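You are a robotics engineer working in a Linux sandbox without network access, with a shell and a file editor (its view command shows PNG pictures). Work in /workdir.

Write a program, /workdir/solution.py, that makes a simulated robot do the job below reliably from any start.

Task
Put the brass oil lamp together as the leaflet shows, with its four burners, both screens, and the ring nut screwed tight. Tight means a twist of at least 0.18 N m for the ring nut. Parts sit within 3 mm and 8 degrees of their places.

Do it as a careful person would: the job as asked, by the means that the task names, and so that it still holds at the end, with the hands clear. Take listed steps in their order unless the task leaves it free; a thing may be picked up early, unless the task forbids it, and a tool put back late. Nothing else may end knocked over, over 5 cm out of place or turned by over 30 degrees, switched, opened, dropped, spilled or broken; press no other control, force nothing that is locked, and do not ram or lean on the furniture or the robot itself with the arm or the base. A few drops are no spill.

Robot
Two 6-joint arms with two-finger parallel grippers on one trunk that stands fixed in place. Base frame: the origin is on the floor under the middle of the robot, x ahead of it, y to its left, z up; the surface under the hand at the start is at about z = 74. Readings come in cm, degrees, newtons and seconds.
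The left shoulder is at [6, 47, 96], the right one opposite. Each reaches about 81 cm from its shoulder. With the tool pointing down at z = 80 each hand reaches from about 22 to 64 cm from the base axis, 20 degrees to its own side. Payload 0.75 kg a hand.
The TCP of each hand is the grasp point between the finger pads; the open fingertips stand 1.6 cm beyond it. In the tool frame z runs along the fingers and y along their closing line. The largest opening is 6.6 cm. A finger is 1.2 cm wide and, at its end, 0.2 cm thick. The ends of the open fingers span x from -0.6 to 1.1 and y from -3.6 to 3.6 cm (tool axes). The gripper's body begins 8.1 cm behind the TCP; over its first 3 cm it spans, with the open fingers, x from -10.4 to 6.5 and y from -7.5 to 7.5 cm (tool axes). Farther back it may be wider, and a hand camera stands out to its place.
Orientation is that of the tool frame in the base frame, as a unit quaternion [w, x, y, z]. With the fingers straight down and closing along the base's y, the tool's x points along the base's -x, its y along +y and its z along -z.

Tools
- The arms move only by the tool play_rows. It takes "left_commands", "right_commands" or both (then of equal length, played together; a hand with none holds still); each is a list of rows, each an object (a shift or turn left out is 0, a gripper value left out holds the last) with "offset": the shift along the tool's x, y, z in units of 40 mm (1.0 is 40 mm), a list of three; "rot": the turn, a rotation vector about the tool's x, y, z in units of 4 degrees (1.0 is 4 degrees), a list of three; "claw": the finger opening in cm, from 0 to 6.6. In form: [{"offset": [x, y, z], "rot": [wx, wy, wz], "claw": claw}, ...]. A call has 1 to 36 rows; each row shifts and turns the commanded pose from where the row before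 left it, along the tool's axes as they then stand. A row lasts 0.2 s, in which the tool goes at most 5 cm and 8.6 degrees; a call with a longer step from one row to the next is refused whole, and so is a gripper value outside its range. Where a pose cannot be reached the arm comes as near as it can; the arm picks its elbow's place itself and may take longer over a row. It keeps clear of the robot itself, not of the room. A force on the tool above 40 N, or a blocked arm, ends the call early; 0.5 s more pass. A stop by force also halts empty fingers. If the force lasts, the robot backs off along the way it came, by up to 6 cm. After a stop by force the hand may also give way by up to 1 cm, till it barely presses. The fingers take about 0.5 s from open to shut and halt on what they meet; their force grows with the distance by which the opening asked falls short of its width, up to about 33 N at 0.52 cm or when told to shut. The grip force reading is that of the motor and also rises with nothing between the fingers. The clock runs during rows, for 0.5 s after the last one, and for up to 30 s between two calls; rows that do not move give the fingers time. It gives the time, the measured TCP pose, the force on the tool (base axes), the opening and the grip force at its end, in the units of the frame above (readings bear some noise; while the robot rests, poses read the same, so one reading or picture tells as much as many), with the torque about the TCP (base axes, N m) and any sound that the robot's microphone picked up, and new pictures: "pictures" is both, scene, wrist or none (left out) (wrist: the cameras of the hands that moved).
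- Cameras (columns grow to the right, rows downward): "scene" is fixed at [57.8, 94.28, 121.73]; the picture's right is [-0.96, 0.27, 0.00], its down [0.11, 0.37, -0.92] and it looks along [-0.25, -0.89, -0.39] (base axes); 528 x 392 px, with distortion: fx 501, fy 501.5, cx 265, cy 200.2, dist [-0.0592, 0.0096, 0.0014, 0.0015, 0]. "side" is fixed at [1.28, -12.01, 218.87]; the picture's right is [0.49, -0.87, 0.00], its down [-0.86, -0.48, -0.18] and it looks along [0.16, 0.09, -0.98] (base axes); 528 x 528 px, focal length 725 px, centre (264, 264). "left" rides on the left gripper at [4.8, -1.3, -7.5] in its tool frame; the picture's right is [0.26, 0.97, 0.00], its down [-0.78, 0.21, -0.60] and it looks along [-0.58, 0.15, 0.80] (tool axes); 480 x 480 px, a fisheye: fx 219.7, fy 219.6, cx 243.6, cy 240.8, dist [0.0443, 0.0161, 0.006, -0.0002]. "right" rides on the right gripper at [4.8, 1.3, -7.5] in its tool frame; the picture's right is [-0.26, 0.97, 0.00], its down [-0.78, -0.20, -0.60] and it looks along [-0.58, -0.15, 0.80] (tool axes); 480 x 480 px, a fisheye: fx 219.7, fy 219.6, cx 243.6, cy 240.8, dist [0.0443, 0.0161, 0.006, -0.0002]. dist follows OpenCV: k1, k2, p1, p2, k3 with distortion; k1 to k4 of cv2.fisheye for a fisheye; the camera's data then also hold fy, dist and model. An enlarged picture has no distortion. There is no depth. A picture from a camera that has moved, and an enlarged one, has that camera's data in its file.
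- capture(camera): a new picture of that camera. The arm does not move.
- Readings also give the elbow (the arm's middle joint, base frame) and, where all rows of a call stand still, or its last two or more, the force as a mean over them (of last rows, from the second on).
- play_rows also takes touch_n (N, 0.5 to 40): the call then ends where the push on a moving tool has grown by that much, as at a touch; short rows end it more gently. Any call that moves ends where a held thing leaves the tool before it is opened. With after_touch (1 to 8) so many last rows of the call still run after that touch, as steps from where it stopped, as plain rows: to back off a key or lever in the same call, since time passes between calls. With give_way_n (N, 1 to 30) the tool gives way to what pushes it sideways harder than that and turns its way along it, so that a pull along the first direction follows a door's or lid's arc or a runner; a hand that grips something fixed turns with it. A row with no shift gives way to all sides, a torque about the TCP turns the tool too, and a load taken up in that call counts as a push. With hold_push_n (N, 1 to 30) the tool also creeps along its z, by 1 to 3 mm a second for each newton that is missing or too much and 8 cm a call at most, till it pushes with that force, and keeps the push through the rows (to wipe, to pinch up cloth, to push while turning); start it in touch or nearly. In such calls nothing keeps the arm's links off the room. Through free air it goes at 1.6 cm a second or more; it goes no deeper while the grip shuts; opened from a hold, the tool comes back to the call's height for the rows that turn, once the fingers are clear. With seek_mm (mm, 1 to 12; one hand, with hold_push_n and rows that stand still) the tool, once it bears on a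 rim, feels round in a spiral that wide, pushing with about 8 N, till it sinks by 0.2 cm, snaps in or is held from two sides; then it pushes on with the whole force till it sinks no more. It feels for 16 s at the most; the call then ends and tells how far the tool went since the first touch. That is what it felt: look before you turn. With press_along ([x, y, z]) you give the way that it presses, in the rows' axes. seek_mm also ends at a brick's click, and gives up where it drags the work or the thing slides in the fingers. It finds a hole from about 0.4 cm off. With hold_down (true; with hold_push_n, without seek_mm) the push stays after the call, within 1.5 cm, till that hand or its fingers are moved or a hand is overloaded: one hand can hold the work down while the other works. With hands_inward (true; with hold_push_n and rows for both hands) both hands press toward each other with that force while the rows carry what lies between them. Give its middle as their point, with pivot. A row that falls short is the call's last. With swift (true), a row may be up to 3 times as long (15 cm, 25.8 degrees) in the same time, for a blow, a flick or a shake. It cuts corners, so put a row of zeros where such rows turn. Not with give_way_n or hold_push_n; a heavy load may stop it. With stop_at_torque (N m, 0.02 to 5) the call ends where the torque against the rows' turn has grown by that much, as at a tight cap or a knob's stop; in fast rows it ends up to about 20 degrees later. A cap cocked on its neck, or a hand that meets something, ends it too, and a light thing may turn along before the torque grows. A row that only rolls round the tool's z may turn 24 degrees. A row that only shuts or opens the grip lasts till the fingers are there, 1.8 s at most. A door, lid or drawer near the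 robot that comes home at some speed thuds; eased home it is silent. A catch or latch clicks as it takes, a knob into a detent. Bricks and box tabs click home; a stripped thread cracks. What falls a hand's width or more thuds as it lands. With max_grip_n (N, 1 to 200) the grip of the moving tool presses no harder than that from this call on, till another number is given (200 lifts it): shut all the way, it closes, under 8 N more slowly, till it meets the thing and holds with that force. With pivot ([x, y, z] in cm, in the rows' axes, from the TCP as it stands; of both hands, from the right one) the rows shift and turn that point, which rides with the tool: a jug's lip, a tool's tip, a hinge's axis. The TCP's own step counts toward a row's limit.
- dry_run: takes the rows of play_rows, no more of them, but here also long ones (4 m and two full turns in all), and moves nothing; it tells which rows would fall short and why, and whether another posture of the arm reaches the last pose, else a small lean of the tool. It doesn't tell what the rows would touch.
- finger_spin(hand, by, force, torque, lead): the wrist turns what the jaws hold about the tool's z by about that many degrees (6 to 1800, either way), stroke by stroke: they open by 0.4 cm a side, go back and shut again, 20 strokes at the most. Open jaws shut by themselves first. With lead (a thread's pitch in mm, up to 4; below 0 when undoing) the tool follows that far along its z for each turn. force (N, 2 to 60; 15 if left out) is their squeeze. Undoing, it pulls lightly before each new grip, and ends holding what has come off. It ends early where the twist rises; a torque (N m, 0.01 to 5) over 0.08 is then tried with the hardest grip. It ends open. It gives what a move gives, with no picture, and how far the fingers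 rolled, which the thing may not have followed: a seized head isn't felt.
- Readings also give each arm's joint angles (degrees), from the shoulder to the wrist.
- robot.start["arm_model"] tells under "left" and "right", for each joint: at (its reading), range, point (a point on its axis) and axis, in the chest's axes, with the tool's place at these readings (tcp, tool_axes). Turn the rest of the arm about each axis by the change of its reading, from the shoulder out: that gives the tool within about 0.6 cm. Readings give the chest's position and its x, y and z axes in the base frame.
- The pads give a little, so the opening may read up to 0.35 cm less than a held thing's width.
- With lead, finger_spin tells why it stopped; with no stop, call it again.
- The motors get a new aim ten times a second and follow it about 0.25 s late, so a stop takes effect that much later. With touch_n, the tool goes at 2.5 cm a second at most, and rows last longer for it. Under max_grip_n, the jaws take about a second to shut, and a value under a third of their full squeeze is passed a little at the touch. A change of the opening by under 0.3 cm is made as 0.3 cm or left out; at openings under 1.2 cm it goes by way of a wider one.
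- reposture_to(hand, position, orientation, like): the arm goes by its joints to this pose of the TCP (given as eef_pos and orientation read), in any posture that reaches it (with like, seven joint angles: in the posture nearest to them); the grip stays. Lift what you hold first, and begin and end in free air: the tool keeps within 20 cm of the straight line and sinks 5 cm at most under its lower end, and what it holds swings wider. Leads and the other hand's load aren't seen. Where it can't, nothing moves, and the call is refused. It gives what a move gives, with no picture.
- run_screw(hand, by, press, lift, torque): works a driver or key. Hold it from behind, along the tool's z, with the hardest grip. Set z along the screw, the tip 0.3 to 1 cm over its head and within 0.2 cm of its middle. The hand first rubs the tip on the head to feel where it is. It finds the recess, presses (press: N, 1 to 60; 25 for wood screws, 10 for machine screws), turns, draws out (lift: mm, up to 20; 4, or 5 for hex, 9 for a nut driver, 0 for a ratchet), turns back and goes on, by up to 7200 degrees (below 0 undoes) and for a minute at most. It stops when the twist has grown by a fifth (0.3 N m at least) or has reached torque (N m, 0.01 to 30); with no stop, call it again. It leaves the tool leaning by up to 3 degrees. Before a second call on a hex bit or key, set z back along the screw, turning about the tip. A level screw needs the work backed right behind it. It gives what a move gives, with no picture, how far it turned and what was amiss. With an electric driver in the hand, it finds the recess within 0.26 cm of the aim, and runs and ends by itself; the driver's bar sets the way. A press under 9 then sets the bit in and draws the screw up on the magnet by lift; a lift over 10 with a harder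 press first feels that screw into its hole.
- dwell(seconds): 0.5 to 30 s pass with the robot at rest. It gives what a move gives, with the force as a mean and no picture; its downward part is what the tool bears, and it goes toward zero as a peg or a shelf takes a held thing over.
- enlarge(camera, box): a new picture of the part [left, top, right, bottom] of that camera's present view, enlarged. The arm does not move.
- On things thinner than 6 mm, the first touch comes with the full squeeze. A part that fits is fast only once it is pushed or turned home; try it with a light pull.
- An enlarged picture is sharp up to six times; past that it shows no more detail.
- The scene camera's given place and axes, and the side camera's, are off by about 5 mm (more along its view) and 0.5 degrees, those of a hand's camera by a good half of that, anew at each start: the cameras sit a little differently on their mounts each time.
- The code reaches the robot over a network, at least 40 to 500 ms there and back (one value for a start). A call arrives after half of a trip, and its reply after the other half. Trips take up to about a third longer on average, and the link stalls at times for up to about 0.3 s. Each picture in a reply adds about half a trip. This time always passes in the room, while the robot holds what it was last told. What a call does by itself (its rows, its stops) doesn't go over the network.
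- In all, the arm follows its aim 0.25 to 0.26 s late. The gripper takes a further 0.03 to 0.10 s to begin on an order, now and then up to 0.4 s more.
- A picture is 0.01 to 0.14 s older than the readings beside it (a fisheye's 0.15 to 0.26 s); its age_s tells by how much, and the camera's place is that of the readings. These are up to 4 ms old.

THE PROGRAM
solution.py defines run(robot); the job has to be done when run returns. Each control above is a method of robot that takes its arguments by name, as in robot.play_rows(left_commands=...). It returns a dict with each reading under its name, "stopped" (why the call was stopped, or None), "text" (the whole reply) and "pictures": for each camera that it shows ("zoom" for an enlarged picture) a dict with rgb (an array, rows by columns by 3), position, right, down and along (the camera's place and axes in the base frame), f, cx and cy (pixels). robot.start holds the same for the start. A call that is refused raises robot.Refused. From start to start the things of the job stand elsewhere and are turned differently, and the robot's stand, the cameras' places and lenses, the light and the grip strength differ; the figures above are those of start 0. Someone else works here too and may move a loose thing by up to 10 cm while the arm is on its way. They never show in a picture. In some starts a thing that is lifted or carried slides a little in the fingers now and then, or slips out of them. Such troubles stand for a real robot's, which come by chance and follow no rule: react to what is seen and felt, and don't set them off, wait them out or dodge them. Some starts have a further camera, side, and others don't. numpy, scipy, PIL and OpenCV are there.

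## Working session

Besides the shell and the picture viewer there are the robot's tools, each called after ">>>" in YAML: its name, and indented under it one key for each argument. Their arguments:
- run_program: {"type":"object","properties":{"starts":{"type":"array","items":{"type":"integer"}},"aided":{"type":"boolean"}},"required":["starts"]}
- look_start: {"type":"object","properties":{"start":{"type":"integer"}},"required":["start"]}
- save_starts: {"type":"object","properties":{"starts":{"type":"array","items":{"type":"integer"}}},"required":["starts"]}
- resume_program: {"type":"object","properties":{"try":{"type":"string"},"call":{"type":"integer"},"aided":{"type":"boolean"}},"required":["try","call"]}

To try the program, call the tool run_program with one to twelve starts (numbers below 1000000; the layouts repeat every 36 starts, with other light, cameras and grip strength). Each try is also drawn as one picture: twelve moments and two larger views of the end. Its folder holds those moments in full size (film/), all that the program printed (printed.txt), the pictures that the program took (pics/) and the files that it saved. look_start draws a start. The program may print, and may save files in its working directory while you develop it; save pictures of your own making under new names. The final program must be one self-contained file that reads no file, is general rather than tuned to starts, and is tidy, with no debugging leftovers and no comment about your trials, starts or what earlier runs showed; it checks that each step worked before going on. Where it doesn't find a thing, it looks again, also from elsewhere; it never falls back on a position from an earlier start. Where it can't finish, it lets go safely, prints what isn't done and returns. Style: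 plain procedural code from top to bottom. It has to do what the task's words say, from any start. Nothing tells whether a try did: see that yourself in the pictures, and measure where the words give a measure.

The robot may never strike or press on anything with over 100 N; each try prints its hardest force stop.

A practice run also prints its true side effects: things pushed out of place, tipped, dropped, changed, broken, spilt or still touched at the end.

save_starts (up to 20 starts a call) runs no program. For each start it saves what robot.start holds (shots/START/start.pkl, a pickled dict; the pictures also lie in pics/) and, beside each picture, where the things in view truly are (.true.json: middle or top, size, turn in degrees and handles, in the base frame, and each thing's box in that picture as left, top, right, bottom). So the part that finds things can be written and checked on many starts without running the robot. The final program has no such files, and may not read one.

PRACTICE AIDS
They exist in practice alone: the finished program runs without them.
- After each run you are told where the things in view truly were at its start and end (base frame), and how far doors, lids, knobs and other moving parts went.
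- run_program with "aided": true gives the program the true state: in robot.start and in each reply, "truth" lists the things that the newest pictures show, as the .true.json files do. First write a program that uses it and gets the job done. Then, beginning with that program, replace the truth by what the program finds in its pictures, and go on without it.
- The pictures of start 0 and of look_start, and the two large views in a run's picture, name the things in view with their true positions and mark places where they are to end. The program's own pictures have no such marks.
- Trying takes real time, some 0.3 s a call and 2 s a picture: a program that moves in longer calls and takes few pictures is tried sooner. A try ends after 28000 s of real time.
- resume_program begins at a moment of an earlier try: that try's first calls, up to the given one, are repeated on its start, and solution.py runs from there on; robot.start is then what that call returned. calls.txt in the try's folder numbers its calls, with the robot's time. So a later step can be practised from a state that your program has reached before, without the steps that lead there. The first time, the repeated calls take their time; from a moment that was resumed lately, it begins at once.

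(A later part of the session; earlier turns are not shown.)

```bash
cd /workdir/src; cat d_*.py e_*.py
```

```text
# ---------------------------------------------------------------- room to move in

STAND_FRONT, STAND_TOP = 16.0, 84.0   # the slab that carries the arms
WEIGHTS = {"stem": 2.1, "dish": 4.0, "font": 5.0, "lid": 1.0, "bracket": 1.0, "spacer": 0.8, "nut": 0.7}   # newtons
HEAVY = ("stem", "dish", "font")
BOX_EDGES = np.array([prism([(*box[:4], z) for z in np.linspace(*box[4:], 6)]) for box in HAND_BOXES]).reshape(-1, 3)


def joints_for(hand, tool):
    """The readings at which the tool truly has this pose, or None if the arm can't take it."""
    q = solve_joints(hand, tool @ inverse(NODES[hand]["pose"]))
    if q is None:
        return None
    q = q - ARMS[hand]["offsets"]
    return q if (q > LOWEST).all() and (q < HIGHEST).all() else None


def tool_at(hand, q):
    return forward(hand, q + ARMS[hand]["offsets"]) @ NODES[hand]["pose"]


def strain(q):
    """How near a posture is to the ends of the joints' ranges, and how far the wrist is twisted."""
    margins = np.degrees(np.minimum(q - LOWEST, HIGHEST - q))
    near, very_near = (np.maximum(0, 1 - margins / wanted) ** 2 for wanted in ((20, 8, 25, 70, 20, 25), 4))
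    return float((near + 6 * very_near).sum() + 0.1 * (q[3] ** 2 + q[5] ** 2))


def trail(hand, q, sense, name):
    """How far the soft joints trail their commands, by weight and by friction against the sense they last moved in."""
    points, axes, tool = arm_frames(hand, q)
    at_elbow, at_hand, at_tool = (np.cross(point - points, axes)[:, 2] / 30
                                  for point in (points[2], points[4] + 7 * tool[:3, 2], tool[:3, 3]))
    own = at_hand + at_elbow * (0, 0.75, 0, 0, 0, 0)
    load = at_tool * WEIGHTS.get(name, 0)
    friction = np.abs(own) * (0, 0.37, 0, 0, 0, 0) + (0.1, 0.41, 0.38, 0.1, 0.2, 0.05)
    return np.radians(sense * friction - own * (0, 0.69, 0.4, 2, 0.8, 0) - load * (0, 0.065, 0.065, 0.3, 0.3, 0))


def overreach(hand, q, name):
    """By how much an arm reaches too far to lift a part with ease. At about 5 cm its shoulder is too weak."""
    return max(0.0, (np.degrees(abs(trail(hand, q, -1, name)[1])) - 3.65) / 0.063)


def hand_corners(width):
    return np.r_[np.reshape(fingers(width, FINGER), (-1, 3)), BOX_EDGES]


def arm_points(hand):
    arm = ARMS[hand]
    joints, _, tool = arm_frames(hand, arm["joints"] + arm["offsets"])
    bones = np.r_[np.linspace(joints[2], joints[4], 10), np.linspace(joints[4], apply(tool, (0, 0, -14)), 3)]
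    around = np.concatenate([bones + 6 * sign * axis for axis in np.eye(3) for sign in (-1, 1)])
    body = mesh(*fingers(arm["width"], FINGER), *[block(*box) for box in HAND_BOXES])["cloud"]
    return np.r_[around, apply(tool, body), apply(tool, hand_corners(arm["width"]))]


def obstacles(hand=None, without=()):
    """Points on all that stands on the table and, for a hand that is named, on the other arm."""
    clouds = [cloud_of(name)[::1 if SHAPES[kind(name)]["radius"] > 5 else 4] for name in things()
              if name not in without and (hand is None or NODES[name]["parent"] != hand)]
    return np.concatenate(clouds + [arm_points(OTHER[hand]) if hand else np.zeros((0, 3))])


def box_distance(points, low, high):
    return np.linalg.norm(np.maximum(np.maximum(low - points, points - high), 0), axis=-1)


def hand_distance(tool, width, points):
    """The least distance from points to a hand."""
    local = apply(inverse(tool), points)
    local = local[(np.abs(local - (-2, 0, -11)) < (13, 12, 17)).all(1)]
    if not len(local):
        return 4.0
    local[:, 1] = np.abs(local[:, 1])
    sections = np.array(FINGER[:-1])
    x0, x1, y0, y1 = (np.interp(local[:, 2], sections[:, 4], sections[:, k]) for k in range(4))
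    to_finger = box_distance(local, np.c_[x0, y0 + width / 2, 0 * x0 - 8.1], np.c_[x1, y1 + width / 2, 0 * x0 + 1.6])
    boxes = np.array(HAND_BOXES)[:, None]
    return float(min(4, to_finger.min(), box_distance(local, boxes[..., ::2], boxes[..., 1::2]).min()))


def clearance(hand, q, width, points, load=None):
    """The least distance of an arm, and of a load (shape, pose in the tool), from points, table and stand."""
    joints, _, tool = arm_frames(hand, q + ARMS[hand]["offsets"])
    corners = apply(tool, hand_corners(width))
    share = np.clip((points - joints[2]) @ (joints[4] - joints[2]) / FOREARM ** 2, 0, 1)[:, None]
    gaps = [hand_distance(tool, width, points), corners[:, 2].min() - TABLE + 0.8,
            np.linalg.norm(points - joints[2] - share * (joints[4] - joints[2]), axis=1).min() - 4]
    if load is not None:
        vertices = load[0]["vertices"]
        gaps.append(box_distance(apply(inverse(tool @ load[1]), points), vertices.min(0), vertices.max(0)).min())
        corners = np.r_[corners, apply(tool @ load[1], vertices)]
        gaps.append(corners[:, 2].min() - TABLE + 0.8)
    return float(min(*gaps, np.maximum(corners[:, 0] - STAND_FRONT, corners[:, 2] - STAND_TOP).min() - 1))


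def load_of(hand):
    name = held(hand)
    return None if name is None else (SHAPES[kind(name)], NODES[name]["pose"])


def lifted(hand, q, height):
    """The posture with the wrist higher, and drawn in toward the shoulder where it must be."""
    tool = raised(forward(hand, q), height)
    wrist = tool[:3, 3] - tool[:3, 2] * WRIST_TO_TCP - SHOULDER[hand]
    limit = max(56.0, length(wrist - (0, 0, height)))
    for_weight = min(overreach(hand, q, held(hand)) - max(0, 4 - height), 10 * height)
    for_length = length(wrist[:2]) - np.sqrt(max(limit ** 2 - wrist[2] ** 2, 1))
    tool[:2, 3] -= unit(wrist[:2]) * max(0, for_weight, for_length)
    result = solve_joints(hand, tool)
    if result[4] < LOWEST[4] or np.abs(result - q)[3:].max() > 1.0:
        result[3:] = q[3:]
    return np.clip(result, np.minimum(LOWEST, q), np.maximum(HIGHEST, q))


def route(hand, goal):
    """Postures that lead to the goal over all that is in the way, as low as will do, or None."""
    start, width, load, points = ARMS[hand]["joints"], ARMS[hand]["width"], load_of(hand), obstacles(hand)
    ends = [min(2.5, clearance(hand, q, width, points, load)) for q in (start, goal)]
    best, best_gap = None, -np.inf
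    for level in (0, 84, 88, 92, 97, 102, 107, 112, 118):
        up, down = ([lifted(hand, q, h) for h in np.linspace(0, max(0, level - forward(hand, q)[2, 3]), 6)]
                    for q in (start, goal))
        across = list(np.linspace(up[-1], down[-1], 3 + int(np.abs(up[-1] - down[-1]).max() / 0.06)))
        path = up + across[1:-1] + down[::-1]
        spots = np.array([forward(hand, q)[:3, 3] for q in path])
        gap = min(clearance(hand, q, width, points, load)
                  - min(2.5, *(0.8 * end - 0.1 + 0.2 * length(spot - at) for end, at in zip(ends, spots[[0, -1]])))
                  for q, spot in zip(path, spots))
        if gap > best_gap:
            best, best_gap = path, gap
        if gap >= 0:
            break
    return best if best_gap > -1.5 else None


# ---------------------------------------------------------------- moving

def send(robot, hand, aims, claw=None, **options):
    """Command a list of tool poses, one a row."""
    arm, rows, reply = ARMS[hand], [], None
    for aim in aims:
        start, way = arm["command"], difference(aim, arm["command"])
        parts = int(max(length(way[:3]) / 4.8, np.degrees(length(way[3:])) / 8.2)) + 1
        for part in range(1, parts + 1):
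            target = nudged(start, way * part / parts)
            change = difference(inverse(arm["command"]) @ target, np.eye(4))
            rows.append({"offset": (change[:3] / 4).tolist(), "rot": (np.degrees(change[3:]) / 4).tolist(),
                         **({} if claw is None else {"claw": float(claw)})})
            arm["command"] = target
    for first in range(0, len(rows), 36):
        reply = note(robot.play_rows(**{hand + "_commands": rows[first:first + 36]}, **options))
        if reply["stopped"]:
            arm.update(command=read_tool(reply, hand), sense=np.zeros(6), adrift=True)
            break
    return reply


def follow(robot, hand, path, speed, claw=None, free=True, **options):
    """Go through postures at a speed in cm a second, leading each joint. In free air, learn from what is missed."""
    arm = ARMS[hand]
    path = np.array([arm["joints"], *path])
    ways = np.array([difference(forward(hand, b), forward(hand, a)) for a, b in zip(path, path[1:])])
    turns = np.maximum(np.linalg.norm(ways[:, 3:], axis=1), np.abs(np.diff(path, axis=0)).max(1) * 0.7)
    marks = np.r_[0, np.cumsum(np.maximum(np.linalg.norm(ways[:, :3], axis=1) * 5 / speed, turns / 0.11) + 1e-9)]
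    count = int(marks[-1] + min(2, marks[-1]) + 1)
    pace = np.cumsum(np.minimum(3, np.minimum(np.arange(1, count + 1), np.arange(count, 0, -1))))
    arm["lag"] *= np.exp(-np.abs(path[-1] - path[0]).max())
    aims, before = [], path[0]
    for q in np.array([np.interp(pace / pace[-1] * marks[-1], marks, column) for column in path.T]).T:
        arm["sense"] = np.clip(arm["sense"] + (q - before) / 0.001, -1, 1)
        learned = arm["lag"].mean(0) + arm["sense"] * (arm["lag"][1] - arm["lag"][0]) / 2
        aims.append(forward(hand, q + trail(hand, q, arm["sense"], held(hand)) + learned))
        before = q
    reply = send(robot, hand, aims + aims[-1:], claw, **options)
    if reply["stopped"] or not free:
        return reply
    if length(difference(forward(hand, path[-1]), forward(hand, arm["joints"]))[:3]) > 0.9:
        take_command(robot, hand)   # the robot may have held the arm back, and then rows count from there
    else:
        missed = 0.5 * np.clip(path[-1] - arm["joints"], -0.02, 0.02)
        arm["lag"] = np.clip(arm["lag"] + missed * (0.75 + 0.25 * np.outer((-1, 1), arm["sense"])), -0.02, 0.02)
    return reply


def must(reply):
    if reply["stopped"]:
        raise Trouble("the arm was stopped: %s" % reply["stopped"])
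    return reply


def reach(hand, tool):
    q = joints_for(hand, tool)
    if q is None:
        raise Trouble("a pose is beyond the %s arm" % hand)
    return q


def travel(robot, hand, q, claw=None):
    path = route(hand, q)
    if path is None:
        raise Trouble("there is no free way for the %s arm" % hand)
    must(follow(robot, hand, path, 11 if held(hand) else 16, claw))


def slide(robot, hand, tool, speed=5, claw=None, **options):
    """Move the tool along a straight line."""
    start = pose_of(hand)
    way = difference(tool, start)
    count = int(length(way[:3]) + length(way[3:]) * 10) + 1
    path = [joints_for(hand, nudged(start, way * k / count)) for k in range(1, count)]
    return follow(robot, hand, [q for q in path if q is not None] + [reach(hand, tool)], speed, claw, **options)


def jaws(robot, hand, width, **options):
    return send(robot, hand, [ARMS[hand]["command"]], width, **options)


def take_command(robot, hand):
    """Rows only ever say 'so much farther', so now and then tell the arm outright where it is to be."""
    arm = ARMS[hand]
    tool = forward(hand, arm["joints"] + trail(hand, arm["joints"], 0, held(hand)))
    x, y, z, w = Rotation.from_matrix(tool[:3, :3]).as_quat()
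    arm.update(command=tool, sense=np.zeros(6), lag=np.zeros((2, 6)), adrift=False)
    try:
        note(robot.reposture_to(hand=hand, position=tool[:3, 3].tolist(), orientation=[w, x, y, z], like=arm["angles"]))
    except robot.Refused:   # too near the robot itself; where the arm stands then has to do for its command
        arm["adrift"] = True


def station(hand, x, y, z, azimuth, tilt):
    """The posture for a pose given as for the left hand, mirrored for the right."""
    side = 1 if hand == "left" else -1
    return reach(hand, frame((x, side * y, z), pointing(side * azimuth, tilt)))


def park(robot, hand):
    home = station(hand, 30, 42, 106, 0, 10)
    if np.abs(home - ARMS[hand]["joints"]).max() > 0.1:
        travel(robot, hand, home, None if held(hand) else OPEN)


# ---------------------------------------------------------------- finding the parts

COUNTS = {"foot": 1, "dish": 1, "font": 1, "bracket": 1, "stem": 1, "nut": 1, "spacer": 1, "lid": 1,
          "burner": 4, "screen": 2}
LEANS = {"stem": (0, 82), "spacer": (0, 90), "nut": (0, 101), "burner": (0, 90), "screen": (0, 90)}   # as parts rest
STATIONS = [(30, 42, 106, 0, 10), (36, 13, 106, -10, 15), (50, 33, 107, -105, 25), (38, 26, 106, 0, -20),
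            (44, 26, 106, -150, -20), (34, 34, 106, -90, -20), (44, 26, 108, 35, 10), (52, 45, 105, -40, 15)]
LOST = set()   # things that are not where they were last seen
VIEWS = []     # wide pictures, each with the readings it was taken at


def missing(kinds=COUNTS):
    return [k for k in kinds if sum(kind(name) == k and name not in LOST for name in things()) < COUNTS[k]]


def resting(part, lean, yaw, place):
    """The pose of a part that rests, leaning by some degrees, on the table or on or in the holder, over a place."""
    axes = rot_z(np.radians(yaw)) @ rot_x(np.radians(lean))
    propped = lean not in LEANS.get(part, (0,))
    on_holder = "holder" in NODES and not propped and (np.abs(apply(inverse(pose_of("holder")), (*place[:2], 0))[:2]) < (5.75, 9.25)).all()
    height = TABLE + (0.6 if part == "screen" and lean == 0 else 1.7 * on_holder) - bottom(part, frame(axes=axes))
    return frame((*(place[:2] - (axes @ SHAPES[part]["cloud"].mean(0))[:2]), height), axes)


def on_table(name, pose, shift):
    """Believe a thing to rest at a pose, give or take a shift."""
    lean = 4 if not upright(pose) else 2 if kind(name) == "screen" else 0.1
    spin = 0.1 if upright(pose) and kind(name) not in SYMMETRY else min(10, 15 * shift)
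    put(name, None, pose, spread(shift, shift, 0.02 if upright(pose) else 0.08, lean, lean, spin))


def ground_point(picture, place, height):
    camera = pose_of("camera " + picture["hand"])
    ray = camera[:3, :3] @ rays(picture, place)[0]
    return camera[:3, 3] + ray * (height - camera[2, 3]) / min(ray[2], -0.05)


def laid_on(picture, signs, centre, part, lean, yaw):
    """How well a part that rests with a lean and a yaw can be laid on a patch of evidence, and its pose then."""
    def under(place, pose):
        return resting(part, lean, yaw, ground_point(picture, place, apply(pose, SHAPES[part]["cloud"].mean(0))[2]))

    view = inverse(pose_of("camera " + picture["hand"]))
    pose = under(centre, resting(part, lean, yaw, ground_point(picture, centre, TABLE + 2)))
    for limit in (70, 20):
        shift, score = shift_by_colour(picture, signs, SHAPES[part], view @ pose, limit)
        centre = centre + shift
        pose = under(centre, pose)
        if score < 0.3:
            break
    return score, yaw, pose


def identify(picture, direction, colour, kinds):
    """Try the missing kinds of part on a patch of colour, and take the one that fits."""
    view, centre = inverse(pose_of("camera " + picture["hand"])), pixels(picture, direction)[0]
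    depth = length(apply(view, ground_point(picture, centre, TABLE + 2)))
    signs, guesses = evidence(picture, colour, in_view(picture, LOST), depth - 10), []
    for part in kinds:
        leans = LEANS.get(part, (0,))
        propped = [leans[-1] + more for more in (-36, -18, 18, 36) if LOST and part in LEANS]   # on something else
        for lean in [*leans, *propped]:
            period, pitch = (360, 20) if lean else (SYMMETRY.get(part, 0), 10)
            yaws = range(0, period + 1, pitch)
            for _ in range(2 if period else 1):
                score, yaw, pose = max((laid_on(picture, signs, centre, part, lean, yaw) for yaw in yaws),
                                       key=lambda guess: guess[0])
                yaws = yaw + pitch * np.array([-0.33, 0, 0.33])
            guesses.append((score - 0.1 * (lean in propped), part, pose))
    best = (0, None, None, None)
    for score, part, pose in sorted(guesses, key=lambda guess: -guess[0])[:4]:
        if score > 0.5 and all(length(pose_of(name)[:2, 3] - pose[:2, 3]) > 2.5
                               for name in things() if name not in LOST and kind(name) in COUNTS):
            on_table(part + " guess", pose, 0.4)
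            result = fit(picture, part + " guess") if showing(picture["hand"], part + " guess") > 0.7 else None
            del NODES[part + " guess"]
            if sound(result) and result["edges"] > 0.6 and result["edges"] + score > max(1.3, best[0]):
                best = (result["edges"] + score, part, pose, result)
    _, part, pose, result = best
    if part is None:
        return
    names = [part] if COUNTS[part] == 1 else ["%s %d" % (part, i + 1) for i in range(COUNTS[part])]
    name = min((n for n in names if n in LOST or n not in NODES),
               key=lambda n: length(pose_of(n)[:3, 3] - pose[:3, 3]) if n in NODES else 12)
    on_table(name, pose, 6)
    result["sensitivity"] = relation(name, picture["hand"])
    believe(result)
    LOST.discard(name)


def discover(robot, hand, wide):
    """Take a closer look at each patch of a part's colour that no known thing explains."""
    for colour, mask in (("brass", "brass"), ("copper", "copper"), ("screen", "green")):
        kinds = [part for part in COUNTS if COLOURS.get(part, "brass") == colour]
        _, labels, stats, centres = cv2.connectedComponentsWithStats(
            cv2.morphologyEx((wide[mask] > 0.5).astype(np.uint8), cv2.MORPH_CLOSE, np.ones((3, 3), np.uint8)))
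        for label in 1 + np.argsort(-stats[1:, 4]):
            patch = (labels == label).astype(np.uint8)
            ring = cv2.dilate(patch, np.ones((9, 9), np.uint8)) > patch
            if patch.sum() < 15 or (wide["table"] + wide["wood"])[ring].mean() < 0.3 or wide["paper"][ring].mean() > 0.4:
                continue
            for _ in range(3):
                free = patch.copy()
                for shape, pose, material in in_view(wide, LOST):
                    if material != "wood":
                        free[cv2.dilate(silhouette(wide, shape, pose), np.ones((5, 5), np.uint8)) > 0] = 0
                places = np.argwhere(free)[:, ::-1]
                if not missing(kinds) or len(places) < max(15, patch.sum() / 20):
                    break
                centre, known = np.median(places, axis=0), len(things()) - len(LOST)
                point = ground_point(wide, centre, TABLE + 1.5)
                if point[0] < STAND_FRONT or length(point - pose_of("camera " + hand)[:3, 3]) > 62:
                    break
                edge = [ground_point(wide, place, TABLE + 1.5) for place in places[::1 + len(places) // 60]]
                picture = close_picture(robot, hand, edge, 2.0)
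                if picture is not None:
                    identify(picture, rays(wide, centre)[0], colour, missing(kinds))
                if len(things()) - len(LOST) == known:
                    break


def loose_things():
    return [name for name in things() if kind(name) in COUNTS and NODES[name]["parent"] is None]


def scan(robot, hand, limit=6):
    """From where the hand is, look at known things, which calibrates the arm, and then for missing ones."""
    wide, eye = wide_picture(robot, hand), pose_of("camera " + hand)[:3, 3]
    if "holder" not in NODES:
        VIEWS.append((wide, ARMS[hand]["joints"]))
    near = [name for name in loose_things() if name not in LOST and length(pose_of(name)[:3, 3] - eye) < 58]
    near = [name for name in near if showing(hand, name) > 0.75]
    for name in sorted(near, key=lambda name: -SHAPES[kind(name)]["radius"])[:limit]:
        if not look(robot, hand, name):
            on_table(name, pose_of(name), 1.5)
            if not look(robot, hand, name):
                LOST.add(name)
    discover(robot, hand, wide)


def seen_as(points, layer):
    """How much points in the room have a colour in each wide picture; NaN where it doesn't show them."""
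    values = []
    for wide, joints in VIEWS:
        hand = wide["hand"]
        seen = apply(inverse(forward(hand, joints + ARMS[hand]["offsets"]) @ NODES["camera " + hand]["pose"]), points)
        u, v = np.clip(pixels(wide, seen), 0, np.array(wide["rgb"].shape[1::-1]) - 1).round().astype(int).T
        values.append(np.where((unit(seen)[:, 2] > 0.5) & (wide["dark"][v, u] < 0.5), wide[layer][v, u], np.nan))
    return np.array(values)


def best_pose(poses, within, around, layer):
    """Of some poses, the one at which points within a thing have its colour and points around it have not."""
    points = np.r_[within, around]
    signs = np.r_[np.ones(len(within)), -np.ones(len(around))]
    values = seen_as(np.concatenate([apply(pose, points) for pose in poses]), layer) - 0.35
    return poses[(np.nansum(values, 0).reshape(len(poses), -1) @ signs).argmax()]


def find_furniture():
    """The table's near edge, the leaflet and the holder are only kept clear of; wide pictures place them well enough."""
    strips = [(x, seen_as(np.array([(x, y, TABLE) for y in range(-30, 31, 2)]), "table")) for x in range(16, 44)]
    edge = next((x for x, seen in strips if np.nansum(seen - 0.4) > 10), 40)
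    put("table", None, frame((edge, 0, TABLE)), np.zeros(6))
    board = np.array([(0.68 * z, y, z) for z in (1, 3, 8, 16, 24) for y in np.linspace(-20, 20, 9)])
    beside = np.array([(x, y, 0) for x in (-1, -3) for y in np.linspace(-20, 20, 9)]
                      + [(0.68 * z, y, z) for z in (2, 6, 10, 14, 18) for y in (-23, 23)])
    pose = frame((62, 0, TABLE))
    for size in (3, 0.6):
        steps = np.arange(-6, 7) * size
        pose = best_pose([nudged(pose, spread(x, 2 * y, 0, 0, 0, 2.5 * a)) for x in steps for y in steps for a in steps],
                         board, beside, "paper")
    put("leaflet", None, pose, np.zeros(6))
    top = np.array([(x, y, 1.7) for x in np.linspace(-5, 5, 4) for y in np.linspace(-8.5, 8.5, 6)])
    beside = np.array([(x, y, 0) for x in (-7, 7) for y in np.linspace(-8, 8, 5)]
                      + [(x, y, 0) for x in np.linspace(-5, 5, 4) for y in (-10.5, 10.5)])
    screens = [pose_of(name) for name in things() if kind(name) == "screen"]
    pose = frame((*np.mean(screens, 0)[:2, 3], TABLE))
    pose = best_pose([pose @ turned(a) @ frame((0, -5.7, 0)) for a in range(0, 360, 2)], top, beside, "wood")
    put("holder", None, pose, np.zeros(6))
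    VIEWS.clear()


def search(robot, kinds=COUNTS, least=0):
    """Look from one station after another till nothing of these kinds is missing."""
    for number, numbers in enumerate(STATIONS):
        for hand in HANDS:
            if number >= least and not missing(kinds):
                return
            if not held(hand):
                park(robot, OTHER[hand])
                travel(robot, hand, station(hand, *numbers), OPEN)
                scan(robot, hand)
    if missing(kinds):
        raise Trouble("not found: " + ", ".join(missing(kinds)))


def survey(robot):
    for hand in HANDS:
        tool = pose_of(hand)
        must(follow(robot, hand, [lifted(hand, ARMS[hand]["joints"], h) for h in
                                  np.linspace(0, max(0, 106 - tool[2, 3]), 6)], 16))
        park(robot, hand)
        take_command(robot, hand)
        for width in (2.0, OPEN):
            jaws(robot, hand, width)
            observe(close_picture(robot, hand, pose_of(hand)[:3, 3], 5), hand)
    search(robot, least=3)
    find_furniture()
```

```bash
cd /workdir/src; cat f_*.py
```

```text
# ---------------------------------------------------------------- choosing grips and places

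PAD = np.array([0.39, 0, 1.1])        # the middle between the pads, in the tool frame
# For each part: the height on its axis at which it is gripped, its width there, and the tilt of the tool that suits it.
GRIPS = {"foot": (6.5, 0.78, 55), "stem": (1.9, 3.58, 55), "dish": (1.7, 2.8, 50), "font": (4.0, 4.4, 35),
         "lid": (0.95, 4.8, 30), "bracket": (1.0, 2.4, 30), "spacer": (1.45, 2.78, 35), "burner": (2.0, 1.6, 30),
         "screen": (4.6, 0.4, 20), "nut": (3.9, 4.23, 20)}
# A part that has fallen over may also be taken lengthwise, the nut by its ring's wall: the height and width for that.
LENGTHWISE = {"stem": (2.25, 4.5), "spacer": (1.35, 2.7), "burner": (1.6, 3.2), "nut": (5.67, 0.69)}
SCREEN_WIDTH = 5.55
SEATS = {"stem": 2.55, "dish": 7.05, "font": 9.48, "lid": 13.66, "bracket": 15.46, "spacer": 16.96, "nut": 20.38}
NUT_HOME, PITCH = 19.66, 0.125   # the nut's seat is the start of the thread; it is screwed down to here
SOCKET, SLOT = frame((SOCKET_RADIUS, 0, 2.0)), frame((SLOT_RADIUS, 0, 0.3)) @ turned(90)
YAWS = range(0, 360, 15)
TRIED = []   # the hand and the tool's pose of each grip so far: if a part is still there, another grip is preferred


def nearest_hand(point):
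    return min(HANDS, key=lambda hand: length(point - SHOULDER[hand]))


def girth(name, grip):
    """How wide a part is between the pads when it has this pose in the tool."""
    if abs(grip[1, 2]) > 0.9:
        return LENGTHWISE[kind(name)][1]
    return SCREEN_WIDTH if kind(name) == "screen" and abs(grip[1, 0]) > 0.7 else GRIPS[kind(name)][1]


def opening(name, part, grip):
    return min(OPEN, girth(name, grip) + (2 if upright(part) or name == "nut" and girth(name, grip) > 1 else 1.3))


def grips(name, part):
    """Poses of the tool, its jaws level, that take a part at a pose, each with what speaks against it."""
    height, _, best = GRIPS[kind(name)]
    along, azimuths, askew, tilts = 0, (0, 180), [0], range(-45, 70, 5)
    if not upright(part):
        along, best = heading(part[:3, 2]), None
        askew = [0] + [90] * (kind(name) in LENGTHWISE) + [-50, -25, 25, 50] * (name == "nut")
    elif kind(name) in ("screen", "nut"):
        along = heading(part[:3, 1 if name == "nut" else 0])
    elif kind(name) == "bracket":
        along, askew = heading(part[:3, 0]), [-30, -15, 0, 15, 30]
    else:
        azimuths, tilts = YAWS, range(0, 70, 5)
    floor = bottom(kind(name), part) - 0.15
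    for azimuth in azimuths:
        for turn in askew:
            spot = apply(part, (0, 0, LENGTHWISE[kind(name)][0] if turn == 90 else height))
            for tilt in tilts:
                axes = pointing(along + azimuth + turn, tilt)
                tips = spot[2] - 0.5 * np.abs(axes[2]).sum()
                cost = min(8, (turn / 20) ** 2) + (0 if best is None else ((tilt - best) / 30) ** 2)
                yield cost, raised(frame(spot - axes @ PAD, axes), max(0, floor - tips))


def posture_cost(hand, tool, rise, name):
    """How strained the arm is with a part at a pose and some way above it."""
    postures = [joints_for(hand, raised(tool, height)) for height in (0, rise)]
    if postures[0] is None or postures[1] is None or np.abs(postures[0] - postures[1]).max() > 1.2:
        return np.inf
    return 2 * sum(strain(q) for q in postures) + ((overreach(hand, postures[0], name) / 2) ** 2 if name in HEAVY else 0)


def crowding(hand, tool, width, points):
    """How hemmed in an arm is at a pose, and its hand on the way down to it."""
    gap = clearance(hand, joints_for(hand, tool), width, points)
    if gap < 0.25:
        return np.inf
    gaps = np.array([gap, min(hand_distance(raised(tool, height), width, points) for height in (0, 3.5))])
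    return (np.maximum(0, 2.5 - gaps) ** 2).sum() / 2 + 20 * max(0, 0.7 - gaps.min()) + 50 * (gaps.min() < 0.25)


def around(name, part):
    """What a hand has to keep clear of when it holds a part at a pose: not what lies just under the part."""
    points, (height, width, _) = obstacles(without=[name]), GRIPS[kind(name)]
    own = SHAPES[kind(name)]["cloud"]
    points = np.r_[points, apply(part, own[own[:, 2] > height + 4])]
    offsets = points - apply(part, (0, 0, height))
    under = (offsets[:, 2] < -0.6) | (points[:, 2] < bottom(kind(name), part) + 0.15)
    return points[~under | (np.hypot(offsets[:, 0], offsets[:, 1]) > (width / 2 + 2.5 if upright(part) else 6))]


def goal_pose(goal):
    return pose_of(goal["parent"]) @ goal["pose"]


def best_goal(name, hand, grip, goals, memory, hover=3):
    """The cost and the goal at which a part with this pose in the tool is put most easily."""
    ranked, best, ungrip = [], (np.inf, None), inverse(grip)
    for goal in goals:
        tool = goal_pose(goal) @ ungrip
        if abs(tool[2, 1]) > 0.9:   # one finger would lie under the part
            continue
        key = (hand, (np.round(tool * 50) + 0.0).tobytes())
        if key not in memory:
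            memory[key] = [posture_cost(hand, tool, goal["rise"] + hover, name), None]
        ranked.append((goal["cost"] + memory[key][0], key, tool, goal))
    for cost, key, tool, goal in sorted(ranked, key=lambda entry: entry[0]):
        if cost >= best[0]:
            break
        if memory[key][1] is None:
            place = goal_pose(goal)[:3, 3].round(1).tobytes()
            if place not in memory:
                memory[place] = around(name, goal_pose(goal))
            memory[key][1] = crowding(hand, tool, min(OPEN, girth(name, grip) + 0.8), memory[place])
        best = min(best, (cost + memory[key][1], goal), key=lambda entry: entry[0])
    return best


def plan(name, goals, part=None):
    """The cost, the hand and the part's pose in its tool with which a part gets to one of the goals most easily."""
    part = pose_of(name) if part is None else part
    points, memory, best = around(name, part), {}, (np.inf, None, None)
    ranked = [(cost + posture_cost(hand, tool, 7, name), hand, tool) for cost, tool in grips(name, part) for hand in HANDS]
    for cost, hand, tool in sorted(ranked, key=lambda entry: entry[0]):
        if cost + min(goal["cost"] for goal in goals) >= best[0]:
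            break
        grip = inverse(tool) @ part
        cost += crowding(hand, tool, opening(name, part, grip), points)
        cost += sum(2.5 for other, pose in TRIED if other == hand and (np.abs(tool - pose) < (0.4, 0.4, 0.4, 1.6)).all())
        if cost < best[0]:
            best = min(best, (cost + best_goal(name, hand, grip, goals, memory)[0], hand, grip), key=lambda e: e[0])
    return best


def goal(parent, pose, rise, cost=0.0):
    """A pose in the parent's frame that a part reaches by coming straight down from a rise above it."""
    return {"parent": parent, "pose": pose, "rise": rise, "cost": cost}


def on_rod(part, yaw, cost=0.0):
    return goal("foot", raised(turned(yaw), SEATS[part]), ROD_TOP - SEATS[part], cost)


def in_slot(hole, cost=0.0):
    return [goal("bracket", hole @ turned(yaw), 1.1, cost) for yaw in (0, 180)]


def free_holes(parent, first, count):
    taken = [NODES[name]["pose"][:3, 3] for name in things() if NODES[name]["parent"] == parent]
    holes = [turned(360 * k / count) @ first for k in range(count)]
    return [hole for hole in holes if all(length(hole[:3, 3] - place) > 2 for place in taken)]


def imagine_lamp(site, yaw, without=()):
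    """For planning, let the lamp stand at a site, all but its screens on, the bracket at a yaw. Gives what undoes it."""
    foot = frame(site, pose_of("foot")[:3, :3])
    poses = {"foot": foot, **{part: foot @ on_rod(part, yaw + 45 * (part == "font"))["pose"] for part in SEATS}}
    poses.update({"burner %d" % (k + 1): poses["font"] @ turned(90 * k) @ SOCKET for k in range(4)})
    before = {name: NODES[name] for name in poses if name not in without}
    NODES.update({name: {**node, "parent": None, "pose": poses[name]} for name, node in before.items()})
    return before


def screens_cost(site, yaw):
    """How hard it will be to set the screens with the lamp at a site and its bracket at a yaw."""
    before = imagine_lamp(site, yaw)
    slots = [in_slot(turned(end) @ SLOT) for end in (0, 180)]
    cost = sum(min(20, plan(name, goals)[0]) for goals in slots for name in ("screen 1", "screen 2")) / 2
    NODES.update(before)
    return cost


def bracket_cost(yaw):
    direct = plan("bracket", [on_rod("bracket", yaw + turn) for turn in (0, 180)])[0]
    return min(10, direct) / 2 + screens_cost(pose_of("foot")[:3, 3], yaw)


def seats(name):
    """The goals that a part has on the lamp."""
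    part = kind(name)
    if part == "burner":
        return [goal("font", hole @ turned(yaw), 1.1) for hole in free_holes("font", SOCKET, 4) for yaw in YAWS]
    if part == "screen":
        holes, other = free_holes("bracket", SLOT, 2), "screen 2" if name == "screen 1" else "screen 1"
        costs = [min(30, plan(other, in_slot(hole))[0]) for hole in holes[::-1]] if len(holes) == 2 else [0]
        return [target for hole, cost in zip(holes, costs) for target in in_slot(hole, cost)]
    if part == "font":
        costs = np.array([bracket_cost(yaw + 45) for yaw in range(0, 180, 15)]).reshape(2, 6).min(0)
        return [on_rod(part, yaw, costs[yaw % 90 // 15]) for yaw in YAWS]
    if part == "bracket":
        yaws = heading(NODES["font"]["pose"][:3, 0]) + np.array([45, 135])
        costs = [screens_cost(pose_of("foot")[:3, 3], yaw) for yaw in yaws]
        return [on_rod(part, yaw + turn, cost) for yaw, cost in zip(yaws, costs) for turn in (0, 180)]
    return [on_rod(part, yaw) for yaw in YAWS]


def table_places(radius):
    """A grid of places on which a radius is well on the table, and their distances from the two shoulders."""
    places = np.array([(x, y, TABLE) for x in np.arange(pose_of("table")[0, 3] + radius + 1.5, 58, 1.5)
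                       for y in np.arange(-60, 61, 1.5)])
    return places, np.array([np.hypot(*(places - SHOULDER[hand])[:, :2].T) for hand in HANDS])


def from_track(points, start, ends):
    """For each straight track from a start to one of the ends, how far points lie beside it or ahead of it."""
    offsets, ways = (points - start)[:, :2], (ends - start)[:, :2]
    shares = offsets @ ways.T / ((ways ** 2).sum(1) + 1e-9)
    distances = np.linalg.norm(offsets[:, None] - np.clip(shares, 0, 1)[..., None] * ways, axis=2)
    return np.where(shares > 0, distances, 99)


def spread_out(places, costs, spacing, count):
    """The numbers of the cheapest places that lie some way apart."""
    chosen, costs = [], costs.copy()
    while len(chosen) < count and costs.min() < 60:
        chosen.append(costs.argmin())
        costs[np.linalg.norm(places - places[chosen[-1]], axis=1) < spacing] = np.inf
    return chosen


def lamp_site():
    """Where to slide the foot so that both arms reach it, one from straight above, and the parts that are in the way."""
    foot = pose_of("foot")[:3, 3]
    places, reaches = table_places(6.2)
    places, reaches = np.r_[[foot], places], np.c_[[length((foot - SHOULDER[hand])[:2]) for hand in HANDS], reaches]
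    costs = (np.maximum(0, [(reaches.min(0) - 49.5) / 1.0, (reaches.max(0) - 62) / 3, (31 - places[:, 0]) / 3]) ** 2).sum(0)
    costs[1:] += 3
    blocking = {}
    for name in set(things()) - {"foot"}:
        points = cloud_of(name)[::4]
        room = np.linalg.norm(points[:, None, :2] - places[:, :2], axis=2).min(0)
        late = kind(name) not in ("stem", "dish", "holder")   # taken when the dish already hangs over the table
        blocking[name] = (room < (9.5 if late else 6.5)) | (from_track(points, foot, places).min(0) < 7.2)
        moving = {"holder": 99, "leaflet": 99, "screen": 99, "burner": 3, "nut": 3}.get(kind(name), 2)
        costs += np.where(blocking[name], moving, (np.maximum(0, (13 if late else 8) - room) / 2.5) ** 2)
    best = (np.inf, 0)
    for i in spread_out(places, costs, 2.5, 10):
        if costs[i] < best[0]:
            best = min(best, (costs[i] + min(screens_cost(places[i], yaw) for yaw in range(0, 180, 30)), i))
    site, blockers = places[best[1]], [name for name in blocking if blocking[name][best[1]]]
    for name in set(loose_things()) - {"foot", "stem", "dish", "screen 1", "screen 2", *blockers}:
        if length(pose_of(name)[:3, 3] - site) < 22:
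            before = imagine_lamp(site, 0, [name, "bracket"])
            if plan(name, [goal(None, pose_of(name), 1)])[0] > 10:
                blockers.append(name)
            NODES.update(before)
    return site, sorted(blockers, key=lambda name: length(pose_of(name)[:3, 3] - foot))


def stopovers(name, site, onward=(), lying=False):
    """Goals on the table, clear of the lamp's way to its site, at which a part can be taken anew for onward goals."""
    part, foot, goals = kind(name), pose_of("foot")[:3, 3], []
    lying = part in LEANS and (lying or not upright(pose_of(name)))
    radius = SHAPES[part]["radius"] if lying else np.linalg.norm(SHAPES[part]["vertices"][:, :2], axis=1).max()
    places, reaches = table_places(radius)
    points = obstacles(without=[name])
    room = np.array([np.hypot(*(points - place)[:, :2].T).min() for place in places]) - radius
    to_lamp = np.minimum(from_track(places, foot, np.array([site]))[:, 0] + 5, np.linalg.norm(places - site, axis=1))
    taker = HANDS.index(NODES[name]["parent"] or nearest_hand(pose_of(name)[:3, 3]))
    costs = (np.maximum(0, [(5 - room) / 2, (reaches.min(0) - 52) / 4, (36 - reaches.min(0)) / 3, (27 - places[:, 0]) / 3,
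                            (reaches[taker] - 62) / 3, (radius + (9 if onward else 15) - to_lamp) / 1.5]) ** 2).sum(0)
    costs += reaches.max(0) / (12 if onward else 30) + 99 * (room < 1.2)
    for i in spread_out(places, costs, 6, 14):
        if part != "screen":
            further = plan(name, onward, resting(part, 0, 0, places[i]))[0] if onward else 0
            goals += [goal(None, resting(part, 0, yaw, places[i]), 1, costs[i] + min(further, 15 if lying else np.inf))
                      for yaw in range(0, 360, 20)]
        away = heading(places[i] - SHOULDER[nearest_hand(places[i])])
        for turn in range(0, 360, 45) if lying else []:   # at worst it is only laid down, best across the arm's direction
            pose = resting(part, LEANS[part][1], away + turn, places[i])
            further = min(40, plan(name, onward, pose)[0]) + 10 if part == "screen" and onward else 20 + turn % 180 / 15
            goals.append(goal(None, pose, 1, costs[i] + further))
    return goals


def as_held(name, pose):
    """A pose on the table, at the place and yaw of another, in which a part leans as it does now."""
    axes = rot_z(np.radians(heading(pose[:3, 0]))) @ pose_of(name)[:3, :3]
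    return frame((*pose[:2, 3], TABLE - bottom(kind(name), frame(axes=axes))), axes)


def next_goals(name):
    """A part's seats, and stopovers too where the direct way is awkward."""
    goals = seats(name)
    if kind(name) == "screen" and upright(pose_of(name)) or plan(name, goals)[0] < min(goal["cost"] for goal in goals) + 7:
        return goals
    if name == "bracket" and upright(pose_of(name)):   # its stopover is the rod, on which it sits askew for the time
        askew = [on_rod(name, yaw) for yaw in YAWS]
        return goals + [{**other, "cost": 6 + plan(name, goals, goal_pose(other))[0], "askew": True} for other in askew]
    return goals + stopovers(name, pose_of("foot")[:3, 3], goals)


def in_the_way(name):
    """The nearest loose part that hems another in and can be moved aside, with the goals for it."""
    points = cloud_of(name)[::8, None]
    gaps = {other: np.linalg.norm(points - cloud_of(other)[::8], axis=2).min()
            for other in loose_things() if other not in (name, "foot")}
    for other in sorted(gaps, key=gaps.get):
        goals = stopovers(other, pose_of("foot")[:3, 3]) if gaps[other] < 6 else []
        if goals and plan(other, goals)[1] is not None:
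            return other, goals
    raise Trouble("no hand can take the " + name)
```

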